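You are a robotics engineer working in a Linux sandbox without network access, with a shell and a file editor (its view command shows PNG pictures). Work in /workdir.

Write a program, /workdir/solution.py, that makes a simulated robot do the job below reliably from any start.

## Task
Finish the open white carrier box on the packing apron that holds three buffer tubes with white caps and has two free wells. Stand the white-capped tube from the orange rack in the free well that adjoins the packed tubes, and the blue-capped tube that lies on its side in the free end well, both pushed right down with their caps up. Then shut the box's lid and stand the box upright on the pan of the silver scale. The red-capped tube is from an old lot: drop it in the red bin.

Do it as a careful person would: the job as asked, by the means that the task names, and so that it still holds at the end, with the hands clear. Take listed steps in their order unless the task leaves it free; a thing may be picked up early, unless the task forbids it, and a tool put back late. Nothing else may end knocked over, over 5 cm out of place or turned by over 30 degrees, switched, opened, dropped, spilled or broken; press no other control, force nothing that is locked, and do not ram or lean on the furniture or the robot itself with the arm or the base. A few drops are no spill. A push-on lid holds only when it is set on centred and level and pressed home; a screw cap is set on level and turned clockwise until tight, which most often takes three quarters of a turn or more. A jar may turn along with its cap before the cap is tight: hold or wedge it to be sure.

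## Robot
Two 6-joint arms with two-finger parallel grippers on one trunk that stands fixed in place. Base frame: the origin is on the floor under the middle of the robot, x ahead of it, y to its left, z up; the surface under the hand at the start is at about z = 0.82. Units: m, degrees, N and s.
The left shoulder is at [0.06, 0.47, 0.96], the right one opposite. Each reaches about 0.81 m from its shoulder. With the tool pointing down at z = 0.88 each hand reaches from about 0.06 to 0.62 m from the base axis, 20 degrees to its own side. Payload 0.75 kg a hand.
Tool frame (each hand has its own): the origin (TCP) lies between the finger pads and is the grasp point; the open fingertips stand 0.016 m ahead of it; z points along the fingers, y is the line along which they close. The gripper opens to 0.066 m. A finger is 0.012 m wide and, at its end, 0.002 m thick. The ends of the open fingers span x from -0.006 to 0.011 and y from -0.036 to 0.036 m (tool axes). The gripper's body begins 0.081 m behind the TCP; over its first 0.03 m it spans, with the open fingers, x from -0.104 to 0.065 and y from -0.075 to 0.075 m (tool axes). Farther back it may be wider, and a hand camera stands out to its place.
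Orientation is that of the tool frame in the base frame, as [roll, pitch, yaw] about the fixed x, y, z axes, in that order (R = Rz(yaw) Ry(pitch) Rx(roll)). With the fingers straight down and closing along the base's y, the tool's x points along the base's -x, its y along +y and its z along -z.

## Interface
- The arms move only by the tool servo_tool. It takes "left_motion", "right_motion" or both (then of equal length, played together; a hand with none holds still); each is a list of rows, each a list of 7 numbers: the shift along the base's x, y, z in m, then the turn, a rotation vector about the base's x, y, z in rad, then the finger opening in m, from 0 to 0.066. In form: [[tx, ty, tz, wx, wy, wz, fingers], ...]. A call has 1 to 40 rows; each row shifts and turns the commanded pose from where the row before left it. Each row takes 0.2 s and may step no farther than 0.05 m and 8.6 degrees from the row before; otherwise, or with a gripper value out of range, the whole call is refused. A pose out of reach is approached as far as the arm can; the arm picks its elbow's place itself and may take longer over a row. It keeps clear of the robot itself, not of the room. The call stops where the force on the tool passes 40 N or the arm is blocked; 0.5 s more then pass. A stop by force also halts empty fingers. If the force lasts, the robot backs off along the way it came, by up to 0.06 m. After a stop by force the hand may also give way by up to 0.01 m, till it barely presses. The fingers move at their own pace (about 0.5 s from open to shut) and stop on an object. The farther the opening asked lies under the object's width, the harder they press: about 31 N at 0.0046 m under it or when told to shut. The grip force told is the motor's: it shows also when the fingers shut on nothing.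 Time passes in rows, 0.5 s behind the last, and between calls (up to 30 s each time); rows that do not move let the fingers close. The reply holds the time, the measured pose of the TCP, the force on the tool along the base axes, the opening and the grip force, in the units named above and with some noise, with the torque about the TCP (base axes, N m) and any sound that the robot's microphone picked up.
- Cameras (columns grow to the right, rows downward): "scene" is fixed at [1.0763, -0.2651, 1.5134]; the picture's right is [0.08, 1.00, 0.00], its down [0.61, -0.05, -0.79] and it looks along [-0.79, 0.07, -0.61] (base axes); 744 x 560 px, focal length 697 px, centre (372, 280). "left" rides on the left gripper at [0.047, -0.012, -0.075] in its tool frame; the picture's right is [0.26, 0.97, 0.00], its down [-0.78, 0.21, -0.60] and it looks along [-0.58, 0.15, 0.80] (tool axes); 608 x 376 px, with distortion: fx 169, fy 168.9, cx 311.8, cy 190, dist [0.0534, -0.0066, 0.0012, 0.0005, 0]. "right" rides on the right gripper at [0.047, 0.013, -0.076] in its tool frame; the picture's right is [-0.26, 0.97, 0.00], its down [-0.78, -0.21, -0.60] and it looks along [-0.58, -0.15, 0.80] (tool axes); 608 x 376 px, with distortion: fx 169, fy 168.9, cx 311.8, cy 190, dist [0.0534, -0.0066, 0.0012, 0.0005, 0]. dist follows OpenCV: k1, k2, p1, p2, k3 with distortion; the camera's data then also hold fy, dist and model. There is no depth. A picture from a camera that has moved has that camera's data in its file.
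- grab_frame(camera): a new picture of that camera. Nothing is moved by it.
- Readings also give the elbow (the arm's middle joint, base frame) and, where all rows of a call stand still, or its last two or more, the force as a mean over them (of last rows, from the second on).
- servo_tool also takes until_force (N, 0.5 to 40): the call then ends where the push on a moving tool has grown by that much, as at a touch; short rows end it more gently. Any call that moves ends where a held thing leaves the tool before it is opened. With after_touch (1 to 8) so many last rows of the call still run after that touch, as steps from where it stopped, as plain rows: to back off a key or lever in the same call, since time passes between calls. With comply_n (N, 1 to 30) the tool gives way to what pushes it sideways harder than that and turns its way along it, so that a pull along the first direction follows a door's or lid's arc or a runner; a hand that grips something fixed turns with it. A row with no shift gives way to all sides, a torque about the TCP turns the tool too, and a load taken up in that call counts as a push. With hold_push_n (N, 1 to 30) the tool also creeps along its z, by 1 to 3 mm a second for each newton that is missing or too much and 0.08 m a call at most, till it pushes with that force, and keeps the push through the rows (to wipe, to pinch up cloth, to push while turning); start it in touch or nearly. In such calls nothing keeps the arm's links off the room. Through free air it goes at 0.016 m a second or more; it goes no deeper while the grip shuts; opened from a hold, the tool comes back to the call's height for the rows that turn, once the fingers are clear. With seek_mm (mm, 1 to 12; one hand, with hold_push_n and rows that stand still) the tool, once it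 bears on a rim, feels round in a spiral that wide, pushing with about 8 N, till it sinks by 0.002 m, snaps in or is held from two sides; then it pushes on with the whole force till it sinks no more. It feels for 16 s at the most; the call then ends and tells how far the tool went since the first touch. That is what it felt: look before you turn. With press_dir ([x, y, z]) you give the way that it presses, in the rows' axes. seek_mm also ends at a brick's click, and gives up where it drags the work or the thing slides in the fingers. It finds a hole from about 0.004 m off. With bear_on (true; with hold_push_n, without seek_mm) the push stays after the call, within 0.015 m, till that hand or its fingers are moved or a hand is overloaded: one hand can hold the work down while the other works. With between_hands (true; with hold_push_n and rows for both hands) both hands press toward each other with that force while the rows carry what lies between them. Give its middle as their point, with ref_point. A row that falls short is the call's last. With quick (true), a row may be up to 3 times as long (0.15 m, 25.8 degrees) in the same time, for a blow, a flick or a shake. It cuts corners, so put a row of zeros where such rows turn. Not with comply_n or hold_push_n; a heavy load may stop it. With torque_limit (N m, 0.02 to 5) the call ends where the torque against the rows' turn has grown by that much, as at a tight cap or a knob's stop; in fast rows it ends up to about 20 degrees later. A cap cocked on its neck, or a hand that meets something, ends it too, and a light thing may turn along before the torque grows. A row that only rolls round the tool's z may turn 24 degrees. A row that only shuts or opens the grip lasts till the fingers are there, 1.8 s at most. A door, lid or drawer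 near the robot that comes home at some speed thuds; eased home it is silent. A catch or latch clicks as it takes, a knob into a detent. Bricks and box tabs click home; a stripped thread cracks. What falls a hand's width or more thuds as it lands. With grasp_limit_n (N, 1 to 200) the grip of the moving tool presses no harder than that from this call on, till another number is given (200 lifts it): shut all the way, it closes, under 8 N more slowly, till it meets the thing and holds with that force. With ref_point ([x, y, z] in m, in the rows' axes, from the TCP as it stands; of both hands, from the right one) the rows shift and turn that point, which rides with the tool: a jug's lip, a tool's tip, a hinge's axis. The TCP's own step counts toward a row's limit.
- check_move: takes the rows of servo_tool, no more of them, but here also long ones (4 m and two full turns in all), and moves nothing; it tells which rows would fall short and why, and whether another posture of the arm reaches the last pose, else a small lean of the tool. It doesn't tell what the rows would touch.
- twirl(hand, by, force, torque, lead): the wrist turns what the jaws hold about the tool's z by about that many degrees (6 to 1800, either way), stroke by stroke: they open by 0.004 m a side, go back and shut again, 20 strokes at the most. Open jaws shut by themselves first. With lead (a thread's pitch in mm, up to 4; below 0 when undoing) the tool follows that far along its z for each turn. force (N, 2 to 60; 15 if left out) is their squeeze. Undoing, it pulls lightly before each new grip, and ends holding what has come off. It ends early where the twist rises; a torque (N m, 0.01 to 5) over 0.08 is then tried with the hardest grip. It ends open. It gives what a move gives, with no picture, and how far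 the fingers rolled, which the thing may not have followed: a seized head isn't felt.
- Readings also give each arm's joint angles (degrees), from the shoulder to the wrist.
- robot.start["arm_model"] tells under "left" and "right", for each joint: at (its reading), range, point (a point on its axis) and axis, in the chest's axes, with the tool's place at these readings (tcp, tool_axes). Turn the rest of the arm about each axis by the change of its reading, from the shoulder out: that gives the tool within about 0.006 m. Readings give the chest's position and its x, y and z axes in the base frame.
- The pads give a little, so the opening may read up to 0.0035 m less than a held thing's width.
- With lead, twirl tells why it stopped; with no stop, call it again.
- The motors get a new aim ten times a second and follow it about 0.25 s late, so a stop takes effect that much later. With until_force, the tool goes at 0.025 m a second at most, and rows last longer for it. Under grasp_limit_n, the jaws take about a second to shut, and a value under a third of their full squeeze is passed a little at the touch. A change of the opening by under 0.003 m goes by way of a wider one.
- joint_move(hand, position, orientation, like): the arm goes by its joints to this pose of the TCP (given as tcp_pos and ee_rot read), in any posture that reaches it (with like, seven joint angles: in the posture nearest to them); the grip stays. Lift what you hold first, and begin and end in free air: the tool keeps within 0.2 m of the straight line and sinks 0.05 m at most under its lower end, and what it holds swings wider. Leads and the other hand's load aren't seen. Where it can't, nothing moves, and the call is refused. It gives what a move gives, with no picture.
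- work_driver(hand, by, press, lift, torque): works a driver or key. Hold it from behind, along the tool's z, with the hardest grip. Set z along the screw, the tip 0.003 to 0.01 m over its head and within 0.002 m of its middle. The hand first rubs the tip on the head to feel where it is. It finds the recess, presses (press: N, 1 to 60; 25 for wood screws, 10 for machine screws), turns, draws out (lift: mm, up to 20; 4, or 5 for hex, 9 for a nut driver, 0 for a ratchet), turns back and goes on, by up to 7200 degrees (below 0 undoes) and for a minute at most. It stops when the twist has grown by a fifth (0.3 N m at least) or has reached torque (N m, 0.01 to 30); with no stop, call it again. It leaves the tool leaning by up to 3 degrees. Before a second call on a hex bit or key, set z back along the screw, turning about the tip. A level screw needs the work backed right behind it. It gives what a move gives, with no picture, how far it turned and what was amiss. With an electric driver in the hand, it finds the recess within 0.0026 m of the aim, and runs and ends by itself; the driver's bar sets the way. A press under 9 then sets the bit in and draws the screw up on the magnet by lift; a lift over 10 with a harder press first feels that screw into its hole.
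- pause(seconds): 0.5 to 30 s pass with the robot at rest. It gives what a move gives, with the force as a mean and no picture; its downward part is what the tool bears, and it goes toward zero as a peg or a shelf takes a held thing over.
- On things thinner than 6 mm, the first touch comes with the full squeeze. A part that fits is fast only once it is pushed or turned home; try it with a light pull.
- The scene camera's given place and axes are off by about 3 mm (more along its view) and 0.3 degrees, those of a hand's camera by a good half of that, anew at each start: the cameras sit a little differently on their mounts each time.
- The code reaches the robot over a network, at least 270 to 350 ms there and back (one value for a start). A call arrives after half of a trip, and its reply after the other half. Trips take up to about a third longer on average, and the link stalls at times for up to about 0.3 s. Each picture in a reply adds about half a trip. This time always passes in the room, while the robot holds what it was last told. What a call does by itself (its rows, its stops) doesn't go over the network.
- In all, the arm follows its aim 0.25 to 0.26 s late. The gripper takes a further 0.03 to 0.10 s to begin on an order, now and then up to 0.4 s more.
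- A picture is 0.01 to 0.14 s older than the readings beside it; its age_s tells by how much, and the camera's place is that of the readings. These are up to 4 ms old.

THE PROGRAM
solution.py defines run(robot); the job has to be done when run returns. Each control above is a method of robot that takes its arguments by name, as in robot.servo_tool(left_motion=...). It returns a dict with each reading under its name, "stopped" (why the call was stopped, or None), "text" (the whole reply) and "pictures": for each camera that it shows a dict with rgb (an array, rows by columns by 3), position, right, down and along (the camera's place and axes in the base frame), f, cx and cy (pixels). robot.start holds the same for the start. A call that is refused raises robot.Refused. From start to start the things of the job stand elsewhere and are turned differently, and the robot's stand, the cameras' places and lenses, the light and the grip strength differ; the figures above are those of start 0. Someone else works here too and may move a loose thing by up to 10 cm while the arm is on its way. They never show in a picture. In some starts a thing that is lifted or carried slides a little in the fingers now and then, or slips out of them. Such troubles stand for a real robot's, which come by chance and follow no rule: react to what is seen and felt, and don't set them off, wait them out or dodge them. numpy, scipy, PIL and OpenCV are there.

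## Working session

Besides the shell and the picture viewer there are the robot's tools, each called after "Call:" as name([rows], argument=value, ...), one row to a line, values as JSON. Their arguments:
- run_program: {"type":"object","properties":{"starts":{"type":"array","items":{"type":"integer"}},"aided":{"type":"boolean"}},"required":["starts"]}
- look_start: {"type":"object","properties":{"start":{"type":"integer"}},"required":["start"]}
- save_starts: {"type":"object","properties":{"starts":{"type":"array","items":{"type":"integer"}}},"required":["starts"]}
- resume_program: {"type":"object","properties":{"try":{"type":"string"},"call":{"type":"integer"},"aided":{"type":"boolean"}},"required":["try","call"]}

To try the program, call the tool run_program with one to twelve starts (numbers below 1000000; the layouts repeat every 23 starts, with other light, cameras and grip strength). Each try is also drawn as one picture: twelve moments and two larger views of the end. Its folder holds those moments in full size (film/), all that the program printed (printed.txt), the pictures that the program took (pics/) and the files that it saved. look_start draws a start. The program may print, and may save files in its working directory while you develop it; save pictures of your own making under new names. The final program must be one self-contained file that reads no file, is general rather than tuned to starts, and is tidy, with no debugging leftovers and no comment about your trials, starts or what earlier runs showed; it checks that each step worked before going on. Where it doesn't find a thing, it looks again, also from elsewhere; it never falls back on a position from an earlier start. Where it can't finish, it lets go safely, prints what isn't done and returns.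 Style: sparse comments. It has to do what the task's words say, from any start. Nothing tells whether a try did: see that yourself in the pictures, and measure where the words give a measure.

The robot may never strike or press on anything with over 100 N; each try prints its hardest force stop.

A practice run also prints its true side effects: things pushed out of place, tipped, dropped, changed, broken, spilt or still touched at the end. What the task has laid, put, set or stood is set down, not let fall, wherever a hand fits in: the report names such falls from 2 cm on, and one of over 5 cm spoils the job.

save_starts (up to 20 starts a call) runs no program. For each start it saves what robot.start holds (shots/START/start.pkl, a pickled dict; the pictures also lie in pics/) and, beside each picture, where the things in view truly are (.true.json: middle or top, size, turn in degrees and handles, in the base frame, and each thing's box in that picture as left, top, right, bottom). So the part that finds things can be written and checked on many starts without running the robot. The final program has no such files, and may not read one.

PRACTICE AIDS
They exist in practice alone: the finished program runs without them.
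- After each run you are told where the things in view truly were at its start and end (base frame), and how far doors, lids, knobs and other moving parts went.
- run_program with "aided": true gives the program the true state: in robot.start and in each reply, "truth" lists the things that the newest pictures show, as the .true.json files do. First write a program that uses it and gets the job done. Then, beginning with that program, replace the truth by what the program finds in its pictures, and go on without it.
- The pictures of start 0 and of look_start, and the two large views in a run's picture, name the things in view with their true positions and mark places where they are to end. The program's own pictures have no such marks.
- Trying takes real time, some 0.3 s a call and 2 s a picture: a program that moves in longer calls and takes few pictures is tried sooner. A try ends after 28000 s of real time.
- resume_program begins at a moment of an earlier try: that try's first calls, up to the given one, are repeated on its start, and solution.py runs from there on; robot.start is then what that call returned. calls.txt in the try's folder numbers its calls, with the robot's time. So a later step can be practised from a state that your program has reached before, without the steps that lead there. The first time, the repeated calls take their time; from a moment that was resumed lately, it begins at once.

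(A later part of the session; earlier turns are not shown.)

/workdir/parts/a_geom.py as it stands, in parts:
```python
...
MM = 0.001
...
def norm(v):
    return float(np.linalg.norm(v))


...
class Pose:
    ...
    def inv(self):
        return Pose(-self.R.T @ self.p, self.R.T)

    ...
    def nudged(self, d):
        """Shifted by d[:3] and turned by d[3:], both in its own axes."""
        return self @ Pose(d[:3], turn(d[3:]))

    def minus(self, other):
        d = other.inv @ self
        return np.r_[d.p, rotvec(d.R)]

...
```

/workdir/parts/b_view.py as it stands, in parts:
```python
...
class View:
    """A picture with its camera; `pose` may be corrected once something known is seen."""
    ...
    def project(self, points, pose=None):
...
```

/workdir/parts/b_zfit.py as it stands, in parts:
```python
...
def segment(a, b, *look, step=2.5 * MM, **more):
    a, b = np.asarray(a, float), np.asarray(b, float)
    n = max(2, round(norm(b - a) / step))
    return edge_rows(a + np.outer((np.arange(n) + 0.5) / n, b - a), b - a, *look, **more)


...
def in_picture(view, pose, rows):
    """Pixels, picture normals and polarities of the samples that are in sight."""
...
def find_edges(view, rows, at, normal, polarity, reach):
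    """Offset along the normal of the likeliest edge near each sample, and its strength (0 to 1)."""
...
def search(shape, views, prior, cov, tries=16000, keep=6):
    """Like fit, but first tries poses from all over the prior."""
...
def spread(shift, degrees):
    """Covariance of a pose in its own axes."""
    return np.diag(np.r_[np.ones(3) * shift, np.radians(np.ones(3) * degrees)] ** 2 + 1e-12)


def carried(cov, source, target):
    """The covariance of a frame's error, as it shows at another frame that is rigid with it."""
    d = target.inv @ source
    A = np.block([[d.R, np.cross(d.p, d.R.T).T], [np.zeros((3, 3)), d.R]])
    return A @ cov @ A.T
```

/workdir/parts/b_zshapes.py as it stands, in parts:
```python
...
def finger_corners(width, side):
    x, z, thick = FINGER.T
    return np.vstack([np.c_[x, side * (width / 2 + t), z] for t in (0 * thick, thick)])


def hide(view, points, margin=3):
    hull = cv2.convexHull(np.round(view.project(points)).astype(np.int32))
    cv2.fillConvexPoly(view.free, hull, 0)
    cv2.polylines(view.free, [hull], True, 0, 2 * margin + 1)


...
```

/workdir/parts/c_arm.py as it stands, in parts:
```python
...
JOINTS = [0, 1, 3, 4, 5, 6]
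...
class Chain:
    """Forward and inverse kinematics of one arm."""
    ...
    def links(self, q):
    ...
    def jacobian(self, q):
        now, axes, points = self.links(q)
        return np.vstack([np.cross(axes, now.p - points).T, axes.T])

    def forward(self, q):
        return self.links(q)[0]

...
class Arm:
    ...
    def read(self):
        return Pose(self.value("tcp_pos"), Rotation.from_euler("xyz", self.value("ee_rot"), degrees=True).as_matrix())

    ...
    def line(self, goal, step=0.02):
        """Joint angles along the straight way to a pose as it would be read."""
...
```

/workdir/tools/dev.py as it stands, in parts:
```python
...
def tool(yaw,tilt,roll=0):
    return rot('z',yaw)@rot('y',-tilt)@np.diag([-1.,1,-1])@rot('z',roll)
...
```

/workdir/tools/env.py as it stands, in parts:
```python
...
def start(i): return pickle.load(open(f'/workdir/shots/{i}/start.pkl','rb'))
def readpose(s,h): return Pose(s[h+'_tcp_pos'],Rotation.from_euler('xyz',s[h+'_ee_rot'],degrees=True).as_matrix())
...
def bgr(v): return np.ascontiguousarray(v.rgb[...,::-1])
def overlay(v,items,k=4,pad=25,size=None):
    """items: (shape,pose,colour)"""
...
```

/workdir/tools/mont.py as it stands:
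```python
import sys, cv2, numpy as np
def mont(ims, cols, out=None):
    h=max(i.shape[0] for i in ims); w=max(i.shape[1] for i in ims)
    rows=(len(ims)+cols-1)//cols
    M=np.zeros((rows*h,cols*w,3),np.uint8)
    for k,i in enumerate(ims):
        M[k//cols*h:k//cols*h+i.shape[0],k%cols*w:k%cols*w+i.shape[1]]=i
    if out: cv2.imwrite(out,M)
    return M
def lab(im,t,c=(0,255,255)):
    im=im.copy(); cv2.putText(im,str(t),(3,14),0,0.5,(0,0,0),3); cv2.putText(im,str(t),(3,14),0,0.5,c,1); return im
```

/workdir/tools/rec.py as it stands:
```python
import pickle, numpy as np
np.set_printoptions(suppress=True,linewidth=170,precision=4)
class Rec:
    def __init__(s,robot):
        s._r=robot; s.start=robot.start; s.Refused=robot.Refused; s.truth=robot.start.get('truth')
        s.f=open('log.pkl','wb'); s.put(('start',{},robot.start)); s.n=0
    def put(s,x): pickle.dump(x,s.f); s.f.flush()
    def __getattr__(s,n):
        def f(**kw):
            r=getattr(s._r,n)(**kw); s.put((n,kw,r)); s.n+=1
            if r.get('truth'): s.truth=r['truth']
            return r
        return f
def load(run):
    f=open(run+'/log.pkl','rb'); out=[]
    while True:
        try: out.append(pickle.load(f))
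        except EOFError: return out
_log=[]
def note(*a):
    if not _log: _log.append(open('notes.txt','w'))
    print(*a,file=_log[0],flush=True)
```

View /workdir/v/007_start0.png

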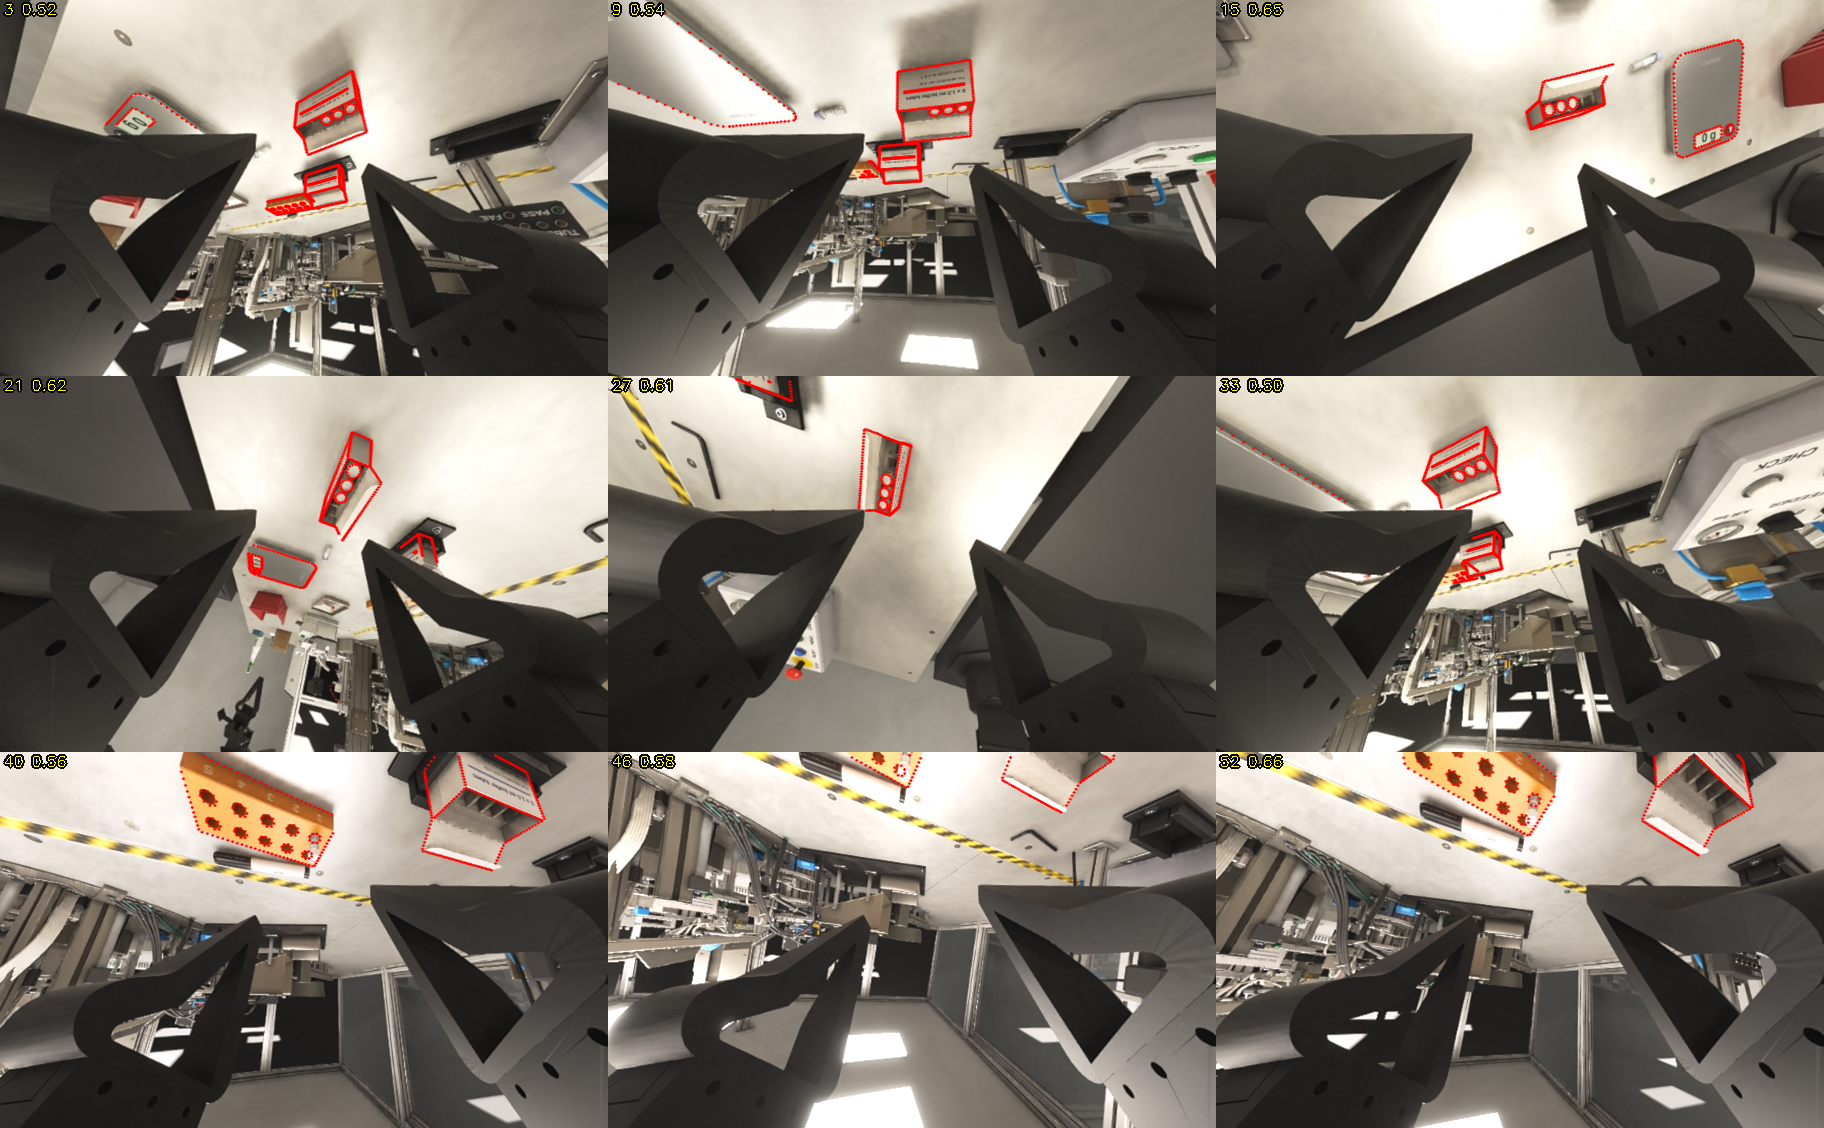

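```bash
cd /workdir; cat > t.py <<'E'
exec(open('tools/env.py').read())
out=pickle.load(open('v/fits007.pkl','rb'))
groups={}
for run,res in out.items():
    st=load('runs/'+run)[0][2]
    for r in res:
        if r['score']>.4 and r['seen']>150: groups.setdefault((run.split('_')[1],r['cam']),[]).append((r,Chain(st,r['cam'])))
def design(r,ch):
    q=np.radians(r['q'])[JOINTS]; tool=Pose(*r['tool']); J=ch.jacobian(q); Jt=np.vstack([tool.R.T@J[:3],tool.R.T@J[3:]])
    now,axes,points=ch.links(q)
    com=now@np.array([-.01,0,-.11]); tau=np.einsum('ij,ij->i',axes,np.cross(com-points,-Z))
    return Jt,tau,q
for name,sj,sf,stool,sg in (('joints',1,0,0,0),('tool',0,0,1,0),('j+tool',1,0,1,0),('j+flex+tool',1,1,1,0),('j+flex+tool+gain',1,1,1,1)):
  print('==',name)
  for g,rs in groups.items():
    A=[];b=[];Ws=[]
    for r,ch in rs:
        Jt,tau,q=design(r,ch); tool=Pose(*r['tool']); d=(Pose(*r['E'])@tool).minus(tool)
        C=carried(r['cov'],Pose(*r['cam_pose']),tool)*2+spread(.0005,.15)
        A.append(np.hstack([Jt,Jt*tau,np.eye(6),Jt*(q-np.radians([45,20,80,0,60,0]))]));b.append(d);Ws.append(np.linalg.cholesky(np.linalg.inv(C)).T)
    sig=np.r_[np.radians([1,1,1,2,2,2])*sj,np.radians([0,3,3,10,10,10])*sf,np.array([.002,.002,.002,.03,.03,.03])*stool,np.ones(6)*.01*sg]+1e-9
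    M=np.vstack([w@a for w,a in zip(Ws,A)]+[np.diag(1/sig)]); y=np.concatenate([w@x for w,x in zip(Ws,b)]+[0*sig])
    x=np.linalg.lstsq(M,y,rcond=None)[0]; res=np.array([bb-a@x for a,bb in zip(A,b)])
    print(g,len(rs),'chi %.2f'%np.sqrt(((M@x-y)**2).mean()),'rms',(np.median(np.abs(res),0)*1.48*np.r_[[1e3]*3,[57.3]*3]).round(1), *(['dq',np.degrees(x[:6]).round(1),'fl',np.degrees(x[7:12]).round(1),'tool',(x[12:18]*np.r_[[1e3]*3,[57.3]*3]).round(1)] if name in('j+flex+tool','j+tool') else []))
E
python t.py
```

```text
== joints
('start0', 'left') 22 chi 1.36 rms [2.  0.9 1.1 0.6 0.4 0.2]
('start0', 'right') 16 chi 1.57 rms [2.1 1.1 0.4 0.5 0.5 0.2]
('start3', 'left') 22 chi 1.28 rms [1.2 1.3 1.8 0.4 0.3 0.1]
('start3', 'right') 14 chi 2.12 rms [2.8 2.9 2.9 1.1 1.1 0.2]
('start8', 'left') 16 chi 1.29 rms [2.8 1.1 1.1 0.4 0.2 0.1]
('start8', 'right') 9 chi 0.78 rms [1.2 0.7 0.5 0.3 0.8 0.2]
== tool
('start0', 'left') 22 chi 4.20 rms [2.7 4.  2.6 1.3 1.3 0.2]
('start0', 'right') 16 chi 4.51 rms [2.  4.  3.  1.5 0.5 0.7]
('start3', 'left') 22 chi 4.22 rms [1.6 2.9 2.6 1.3 1.3 0.5]
('start3', 'right') 14 chi 4.75 rms [3.8 6.2 2.4 2.  1.2 0.8]
('start8', 'left') 16 chi 7.45 rms [1.9 2.1 3.9 3.5 3.  1.3]
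('start8', 'right') 9 chi 2.74 rms [4.1 1.5 1.6 0.5 1.1 0.3]
== j+tool
('start0', 'left') 22 chi 1.02 rms [0.7 1.  1.  0.3 0.2 0.1] dq [-0.1  0.3 -0.7 -0.5  1.6  1.3] fl [-0.  0.  0.  0. -0.] tool [-1.3  0.4 -1.   0.3  0.1 -1. ]
('start0', 'right') 16 chi 1.21 rms [1.2 1.  0.8 0.4 0.7 0.3] dq [ 1.2  0.4 -0.9 -3.3  1.5 -2.4] fl [-0. -0.  0.  0. -0.] tool [-2.  -0.9  3.2 -0.   0.3 -1.9]
('start3', 'left') 22 chi 0.94 rms [0.7 1.  1.7 0.3 0.2 0.2] dq [ 0.4  0.5 -0.6 -1.8  0.7 -0.1] fl [-0. -0. -0.  0. -0.] tool [ 0.3 -0.8  0.8  0.3  0.2  0.1]
('start3', 'right') 14 chi 1.48 rms [2.3 2.  2.3 0.5 1.2 0.2] dq [-1.2  0.5 -1.2  2.3  3.6 -1.8] fl [-0.  0. -0.  0.  0.] tool [-2.7  0.9  4.2 -0.7 -0.3 -1.3]
('start8', 'left') 16 chi 0.87 rms [0.8 0.8 1.  0.3 0.3 0.1] dq [-1.5 -0.8  0.5  4.3 -0.7 -0.8] fl [ 0. -0.  0. -0. -0.] tool [ 1.7  0.2 -0.8  0.3 -0.2  0.6]
('start8', 'right') 9 chi 0.73 rms [1.6 0.6 0.6 0.3 0.7 0.2] dq [ 0.3  0.7 -0.8 -1.5  1.8 -1. ] fl [-0. -0. -0. -0. -0.] tool [-1.5 -1.6 -0.3 -0.1  0.1 -0.8]
== j+flex+tool
('start0', 'left') 22 chi 1.00 rms [0.6 0.9 1.1 0.3 0.2 0.2] dq [-0.1  0.3 -0.6 -0.5  1.6  1.3] fl [-0.1 -0.2  1.3  3.4 -2. ] tool [-1.4  0.5 -0.4  0.3  0.1 -1. ]
('start0', 'right') 16 chi 1.16 rms [1.1 1.1 0.6 0.4 0.7 0.1] dq [ 1.3  0.7 -0.6 -3.4  1.5 -2.4] fl [-0.5 -1.5  7.   2.8 -1.7] tool [-1.6 -1.3  3.7  0.   0.2 -1.9]
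('start3', 'left') 22 chi 0.91 rms [0.6 1.  1.4 0.4 0.2 0.2] dq [ 0.4  0.9 -0.6 -1.8  0.7 -0.1] fl [-1.  -0.1 -1.9 -0.9 -2.2] tool [ 0.4 -0.8  0.7  0.3  0.2  0.1]
('start3', 'right') 14 chi 1.30 rms [1.9 1.7 2.1 0.5 1.  0.2] dq [-1.1  2.4 -1.6  2.2  3.6 -1.7] fl [-2.6 -1.   4.9 10.6  2.1] tool [-2.4 -0.8  3.4 -0.9 -0.7 -1.2]
('start8', 'left') 16 chi 0.81 rms [0.8 0.9 0.8 0.3 0.3 0.1] dq [-1.5 -1.4  0.4  4.3 -0.7 -0.8] fl [ 1.1  0.6  2.7 -0.1 -0.8] tool [ 1.6  0.2 -0.4  0.3 -0.3  0.6]
('start8', 'right') 9 chi 0.69 rms [1.3 0.5 0.7 0.2 0.6 0.1] dq [ 0.3  1.4 -0.9 -1.7  2.  -1. ] fl [-1.1 -0.2  2.2 -2.   0.1] tool [-1.3 -1.3 -0.7 -0.2  0.1 -0.7]
== j+flex+tool+gain
('start0', 'left') 22 chi 0.96 rms [0.7 0.8 1.1 0.3 0.2 0.1]
('start0', 'right') 16 chi 1.13 rms [1.1 1.  0.8 0.4 0.7 0.2]
('start3', 'left') 22 chi 0.84 rms [0.4 0.8 1.4 0.3 0.2 0.1]
('start3', 'right') 14 chi 1.17 rms [1.9 1.9 2.  0.6 1.  0.2]
('start8', 'left') 16 chi 0.75 rms [0.8 0.5 0.8 0.3 0.2 0.1]
('start8', 'right') 9 chi 0.63 rms [1.2 0.6 0.6 0.2 0.7 0.1]
```

```bash
cd /workdir; cat > t.py <<'E'
exec(open('tools/env.py').read())
ims=[]
for cam in ('left','right'):
  for i in (0,3,8):
    s=start(i); v=View(s['pictures'][cam]); tool=readpose(s,cam); w=s[cam+'_grip_width']
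    k=2; im=cv2.resize(bgr(v),None,fx=k,fy=k,interpolation=cv2.INTER_CUBIC); im=(255*(im/255.)**.6).astype(np.uint8)
    for sd in (-1,1):
        P=finger_corners(w,sd); px=(v.project(tool@P)+.5)*k-.5
        for a in range(16):
            for b in ((a+1)%8+a//8*8,(a+8)%16):
                cv2.line(im,tuple(np.round(px[a]*16).astype(int)),tuple(np.round(px[b]*16).astype(int)),(0,0,255) if a<8 and b<8 else (0,255,0),1,cv2.LINE_AA,4)
    ims.append(im[220:640,300:940])
mont(ims,3,'v/a.png')
E
python t.py
```

```text
(no output)
```

View /workdir/v/a.png

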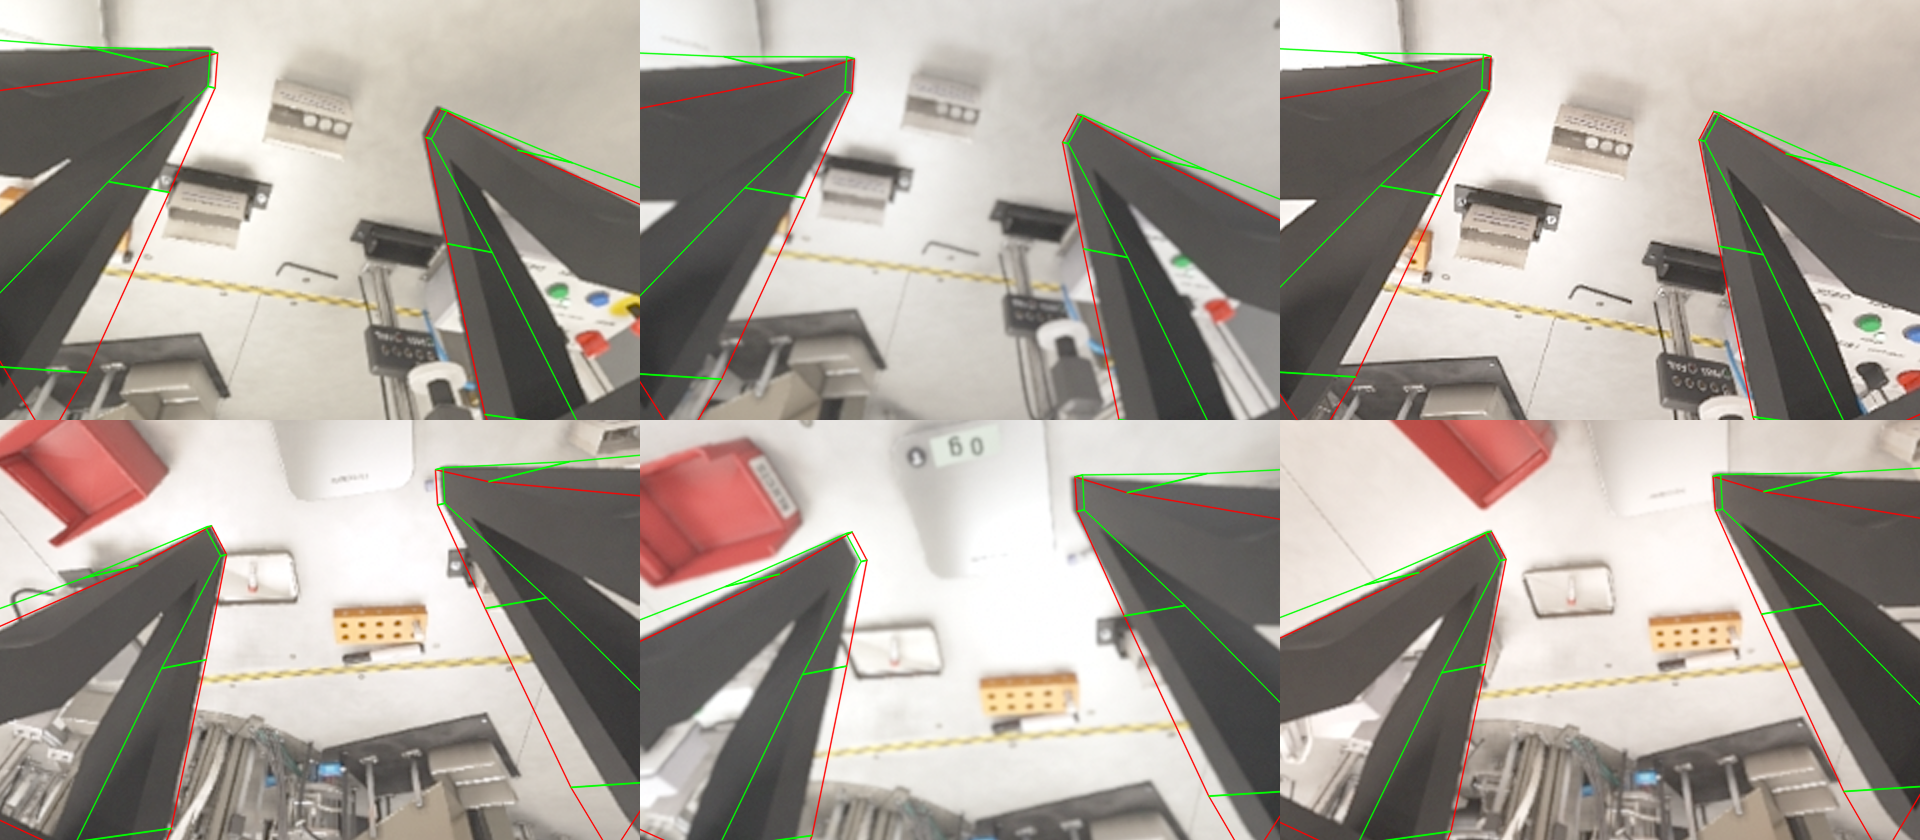

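```bash
cd /workdir; cat > t.py <<'E'
exec(open('tools/env.py').read())
from scipy.optimize import least_squares
def fshape(w,p,near):
    parts=[]
    for s in (-1,1):
        lo,hi,lo2,hi2,t=(p[:5] if s==near else p[5:])*MM
        y=s*w/2
        parts+=[segment((lo,y,.016),(hi,y,.016),Z-s*Y,step=1.5*MM),segment((lo,y,.016),(lo2,y,-.014),-X-s*Y),segment((hi,y+s*t,.016),(hi2,y+s*t,-.014),X)]
    R=np.vstack(parts); return lambda eye:R
data=[]
for cam in ('left','right'):
  for i in range(40):
    s=start(i); v=View(s['pictures'][cam]); data.append((v,readpose(s,cam),s[cam+'_grip_width'],-1 if cam=='left' else 1))
p=np.array([-2,8.5,-8.7,17.2,2, -2,8.5,-6,17.2,0.])
for it in range(4):
    F=[];obs=[]
    for v,tool,w,near in data:
        sh=fshape(w,p,near); cov=carried(spread(.0017,.3),v.pose,tool)
        f=search(sh,[v],tool,cov,tries=800,keep=2); F.append(np.r_[f.pose.minus(tool)*np.r_[[1e3]*3,[57.3]*3],f.score])
        if f.score>.5:
            rows,at,n,pol=in_picture(v,f.pose,sh(0)); off,st=find_edges(v,rows,at,n,pol,2)
            if len(rows)==len(sh(0)): obs.append((v,f.pose,w,near,at+n*off[:,None],n,st))
    F=np.array(F); print(p.round(1),'mean',F.mean(0).round(2),'sd',F.std(0).round(2),'min',F[:,6].min().round(2),len(obs))
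    m=F[F[:,6]>.5].mean(0)[:3]*MM*[1,0,1]
    N=len(fshape(.066,p,1)(0))
    def res(pp):
        out=[]
        for v,P,w,near,pt,n,st in obs:
            r=fshape(w,pp,near)(0)
            out.append(((v.project(P.nudged(np.r_[-m,0,0,0])@r[:,:3])-pt)*n).sum(1)*st if len(r)==len(pt) else np.zeros(len(pt)))
        return np.r_[np.concatenate(out),(pp-p)*2]
    p=least_squares(res,p,loss='soft_l1',f_scale=.5,diff_step=None).x
print(p.round(1))
E
time python t.py
```

```text
[-2.   8.5 -8.7 17.2  2.  -2.   8.5 -6.  17.2  0. ] mean [ 0.31 -0.23 -0.55  0.02 -0.03 -0.    0.57] sd [1.18 1.08 1.47 0.09 0.04 0.11 0.03] min 0.48 78
[-2.1  9.2 -9.4 16.8  2.  -2.   8.5 -5.5 17.2  0. ] mean [ 0.25 -0.23 -0.51  0.02 -0.03  0.01  0.52] sd [1.18 1.07 1.54 0.07 0.04 0.08 0.03] min 0.44 67
[ -1.4  10.4 -10.1  15.    2.   -2.    8.5  -3.4  17.2   0. ] mean [ 0.18 -0.21 -0.45  0.02 -0.03 -0.    0.47] sd [1.2  1.08 1.62 0.06 0.04 0.05 0.02] min 0.4 4
[ -1.4  10.4 -10.1  15.    2.   -2.    8.5  -3.4  17.2   0. ] mean [ 0.17 -0.21 -0.44  0.02 -0.03 -0.    0.47] sd [1.2  1.07 1.63 0.06 0.04 0.05 0.02] min 0.4 6
[ -1.4  10.4 -10.1  15.    2.   -2.    8.5  -3.4  17.2   0. ]
real	1m1.036s
user	0m56.102s
sys	0m4.858s
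```

```bash
cd /workdir; cat > t2.py <<'E'
exec(open('t.py').read().split('data=[]')[0])
p=np.array([-2,8.5,-8.7,17.2,2, -2,8.5,-6,17.2,0.]); ims=[]
for cam,i in (('left',0),('left',5),('right',3),('right',9)):
    s=start(i); v=View(s['pictures'][cam]); tool=readpose(s,cam); sh=fshape(.0659,p,-1 if cam=='left' else 1)
    f=search(sh,[v],tool,carried(spread(.0017,.3),v.pose,tool),tries=800,keep=2)
    rows,at,n,pol=in_picture(v,f.pose,sh(0)); off,st=find_edges(v,rows,at,n,pol,2); print(off.round(1)[::2],st.round(1)[::6])
    ims.append(overlay(v,[(sh,f.pose,(0,0,255))],size=700,pad=8)[180:520])
mont(ims,2,'v/a.png')
E
python t2.py
```

```text
[ 0.2  0.2  0.3  0.4  0.4  0.7  1.3  1.9  2.5 -2.2 -0.8 -0.3  0.1  0.5  1.   1.6  0.1  0.2  0.  -0.4  0.1  0.4  0.8  1.4  1.8  0.4  0.3  0.3 -0.  -0.1 -0.2] [0.9 0.9 0.9 0.  0.9 0.9 0.9 0.9 0.9 0.9 0.9]
[ 0.1  0.2 -0.   0.   0.5  0.9  1.4  2.   2.5 -2.8 -1.4 -1.  -0.5  0.3  0.9  1.6  0.2  0.2  0.1 -0.4  0.1  0.4  0.7  1.4  1.7  0.5  0.2  0.2  0.1 -0.2 -0.2] [0.9 0.9 0.9 0.  0.9 0.9 0.9 0.9 0.9 0.9 0.9]
[-0.5 -0.4 -0.3 -0.4  0.6  0.3 -0.1 -0.8 -1.3 -2.8 -0.4 -0.2 -0.2  0.2  0.3  0.6  0.  -0.   0.1 -0.5 -0.8 -1.5 -1.7 -2.5  2.6  1.3  0.7  0.1 -0.4 -1.3 -2.3] [0.9 0.9 0.9 0.  0.9 0.9 0.9 0.9 0.1 0.9 0.9]
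[-0.3 -0.  -0.  -0.1  0.3 -0.2 -0.5 -0.9 -1.4 -1.9 -0.3 -0.1 -0.1  0.2  0.1  0.4 -0.1 -0.2 -0.2  0.2 -0.4 -0.8 -1.3 -2.  -2.4  1.1  0.7  0.4  0.  -0.3 -1. ] [1.  1.  1.  0.9 1.  1.  1.  1.  1.  1.  1. ]
```

View /workdir/v/a.png

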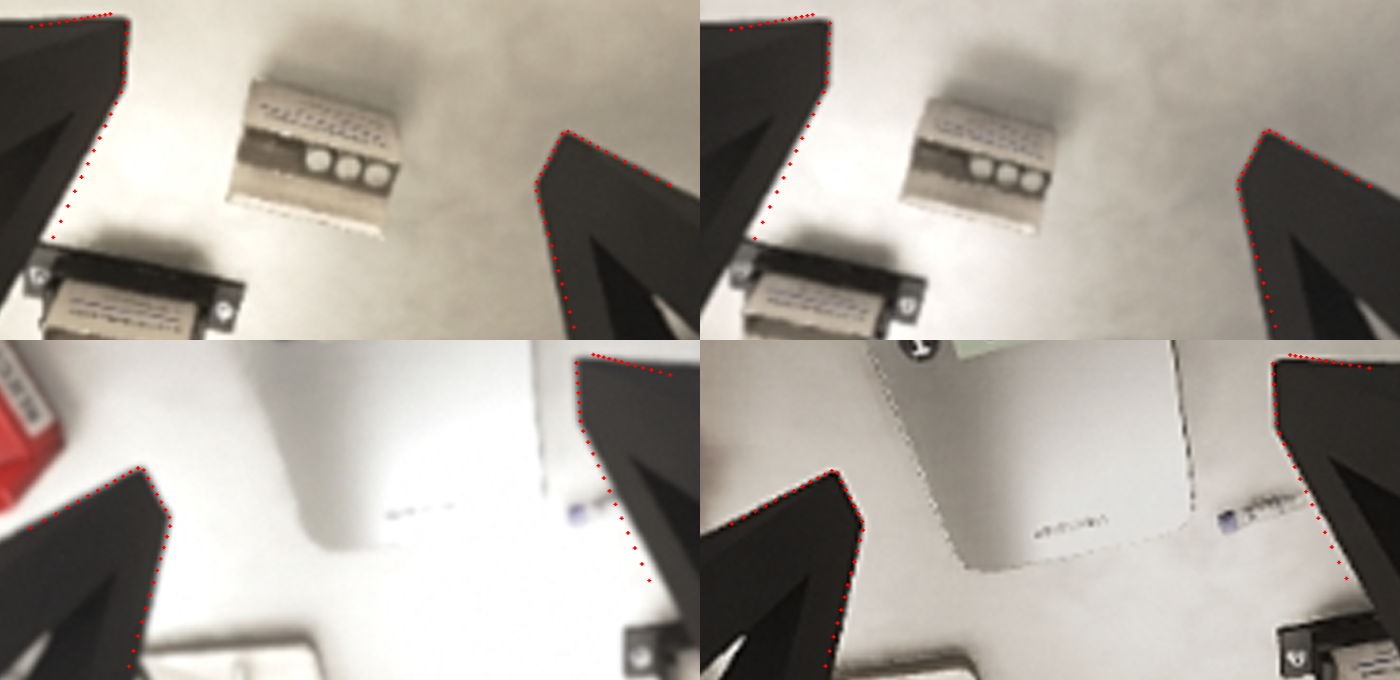

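```bash
cd /workdir; python - <<'E'
s=open('t.py').read()
a=s.index('def fshape'); b=s.index('data=[]')
s=s[:a]+'''def fshape(w,p,near):
    parts=[]
    for s in (-1,1):
        lo,hi,lo2,hi2,ylo,yhi=p*MM; y=s*w/2
        for a,b,br,n in (((lo,y,.016),(hi,y,.016),Z-s*Y,7),((lo,y,.016),(lo2,y+s*ylo,-.014),-X-s*Y,10),((hi,y,.016),(hi2,y+s*yhi,-.014),X,10)):
            parts.append(segment(a,b,br,step=norm(np.subtract(a,b))/n))
    R=np.vstack(parts); return lambda eye:R
'''+s[b:]
s=s.replace('p=np.array([-2,8.5,-8.7,17.2,2, -2,8.5,-6,17.2,0.])','p=np.array([-2,8.5,-6,19,1,6.])').replace('range(4)','range(3)')
open('t.py','w').write(s)
E
time python t.py
```

```text
[-2.   8.5 -6.  19.   1.   6. ] mean [-0.68 -0.23 -0.57  0.02 -0.02  0.    0.56] sd [1.21 1.07 1.59 0.07 0.05 0.06 0.03] min 0.47 77
[ -1.6   8.2 -10.4  15.7   2.2  12.1] mean [-0.17 -0.24 -0.54  0.01  0.02 -0.    0.79] sd [1.28 1.09 1.7  0.09 0.05 0.09 0.03] min 0.7 80
[ -1.3   8.3 -11.   14.5   2.3  13.6] mean [ 0.07 -0.24 -0.32  0.02  0.01 -0.02  0.89] sd [1.29 1.08 1.73 0.09 0.05 0.13 0.02] min 0.81 80
[ -1.3   8.3 -11.1  14.4   2.4  13.6]
real	0m42.530s
user	0m40.129s
sys	0m4.475s
```

```bash
cd /workdir; python - <<'E'
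s=open('parts/b_zfit.py').read()
a=s.index('def carried(')
s=s[:a]+'''def carrier(source, target):
    """Takes a small motion of a frame to that of another frame that is rigid with it."""
    d = target.inv @ source
    return np.block([[d.R, np.cross(d.p, d.R.T).T], [np.zeros((3, 3)), d.R]])
'''
open('parts/b_zfit.py','w').write(s)
s=open('parts/b_zshapes.py').read()
a=s.index('def hide(')
s=s[:a]+'''def finger_shape(width):
    parts = []
    for s in (-1, 1):
        low, high, low_back, high_back = np.array(
            [(-1.3, 0, 16), (8.3, 0, 16), (-11.1, 2.4 * s, -14), (14.4, 13.6 * s, -14)]) * MM + s * width / 2 * Y
        parts += [segment(low, high, Z - s * Y, step=1.4 * MM), segment(low, low_back, -X - s * Y, step=3.2 * MM),
                  segment(high, high_back, X, step=3.2 * MM)]
    return lambda eye: np.vstack(parts)


'''+s[a:]
open('parts/b_zshapes.py','w').write(s)
E
cat >> tools/env.py <<'E'
def carried(cov,source,target):
    A=carrier(source,target); return A@cov@A.T
E
python - <<'E'
exec(open('/workdir/tools/env.py').read())
s=start(0); ch=Chain(s,'right'); print(np.degrees(ch.low),np.degrees(ch.high),ch.points,ch.axes,np.degrees(ch.at)); print(s['pictures']['left'].keys(), s['pictures']['left']['position'], s['pictures']['left']['right'])
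L=load('/workdir/runs/007_start0')
for n,kw,r in L[1:30]:
    if n=='servo_tool':
        for h in ['left']:
            ch=Chain(L[0][2],h); d=ch.forward(np.radians(r[h+'_joint angles'])[JOINTS]).minus(readpose(r,h)); print((d*np.r_[[1e3]*3,[57.3]*3]).round(2),len(list(kw.values())[0]),r['time_s'])
E
```

```text
[-175. -104.    2. -175. -105. -175.] [175.  70. 178. 175. 126. 175.] [[ 0.06   -0.4699  0.9119]
 [ 0.06   -0.4699  0.9599]
 [ 0.125  -0.3924  1.2485]
 [ 0.2494 -0.2441  1.2989]
 [ 0.3116 -0.17    1.3241]
 [ 0.3106 -0.1709  1.2194]] [[ 0.      0.      1.    ]
 [-0.7661  0.6427  0.    ]
 [-0.7661  0.6427  0.    ]
 [ 0.6219  0.7414  0.252 ]
 [-0.7664  0.6424  0.0016]
 [-0.0095 -0.0089 -0.9999]] [ 50.01   8.09  67.32   0.09 105.33  49.99]
dict_keys(['position', 'right', 'down', 'along', 'f', 'cx', 'cy', 'fy', 'dist', 'model', 'age_s', 'rgb']) [0.2403 0.0323 1.1496] [-0.2546  0.9669  0.0148]
[-0.08 -0.18  0.53 -0.09  0.03 -0.05] 9 2.8
[-0.    0.16  0.06 -0.04 -0.03 -0.01] 9 5.6
[-0.11 -0.49 -0.28  0.06 -0.06  0.09] 5 7.9
[-0.03  0.19 -0.41 -0.07 -0.01  0.06] 16 12.4
[-0.05 -0.24 -0.25  0.09 -0.07 -0.01] 16 17.0
[ 0.41  0.18 -0.37 -0.01  0.05 -0.09] 17 21.8
[ 0.22 -0.03  0.3  -0.02 -0.02  0.03] 13 25.7
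[-0.03 -0.4   0.08 -0.03  0.03 -0.03] 26 32.2
[ 0.24  0.22 -0.11  0.01  0.02 -0.02] 26 38.8
[ 0.02  0.33  0.02 -0.03 -0.02  0.04] 17 43.6
[ 0.07  0.21 -0.59  0.02 -0.02 -0.04] 9 46.7
[ 0.14  0.18  0.57 -0.04  0.07  0.02] 14 50.8
[ 0.19  0.46  0.3  -0.09  0.13 -0.02] 8 53.8
[-0.22  0.03  0.34  0.02 -0.04  0.08] 16 58.4
[ 0.29 -0.2  -0.01  0.04  0.02 -0.1 ] 36 67.0
```

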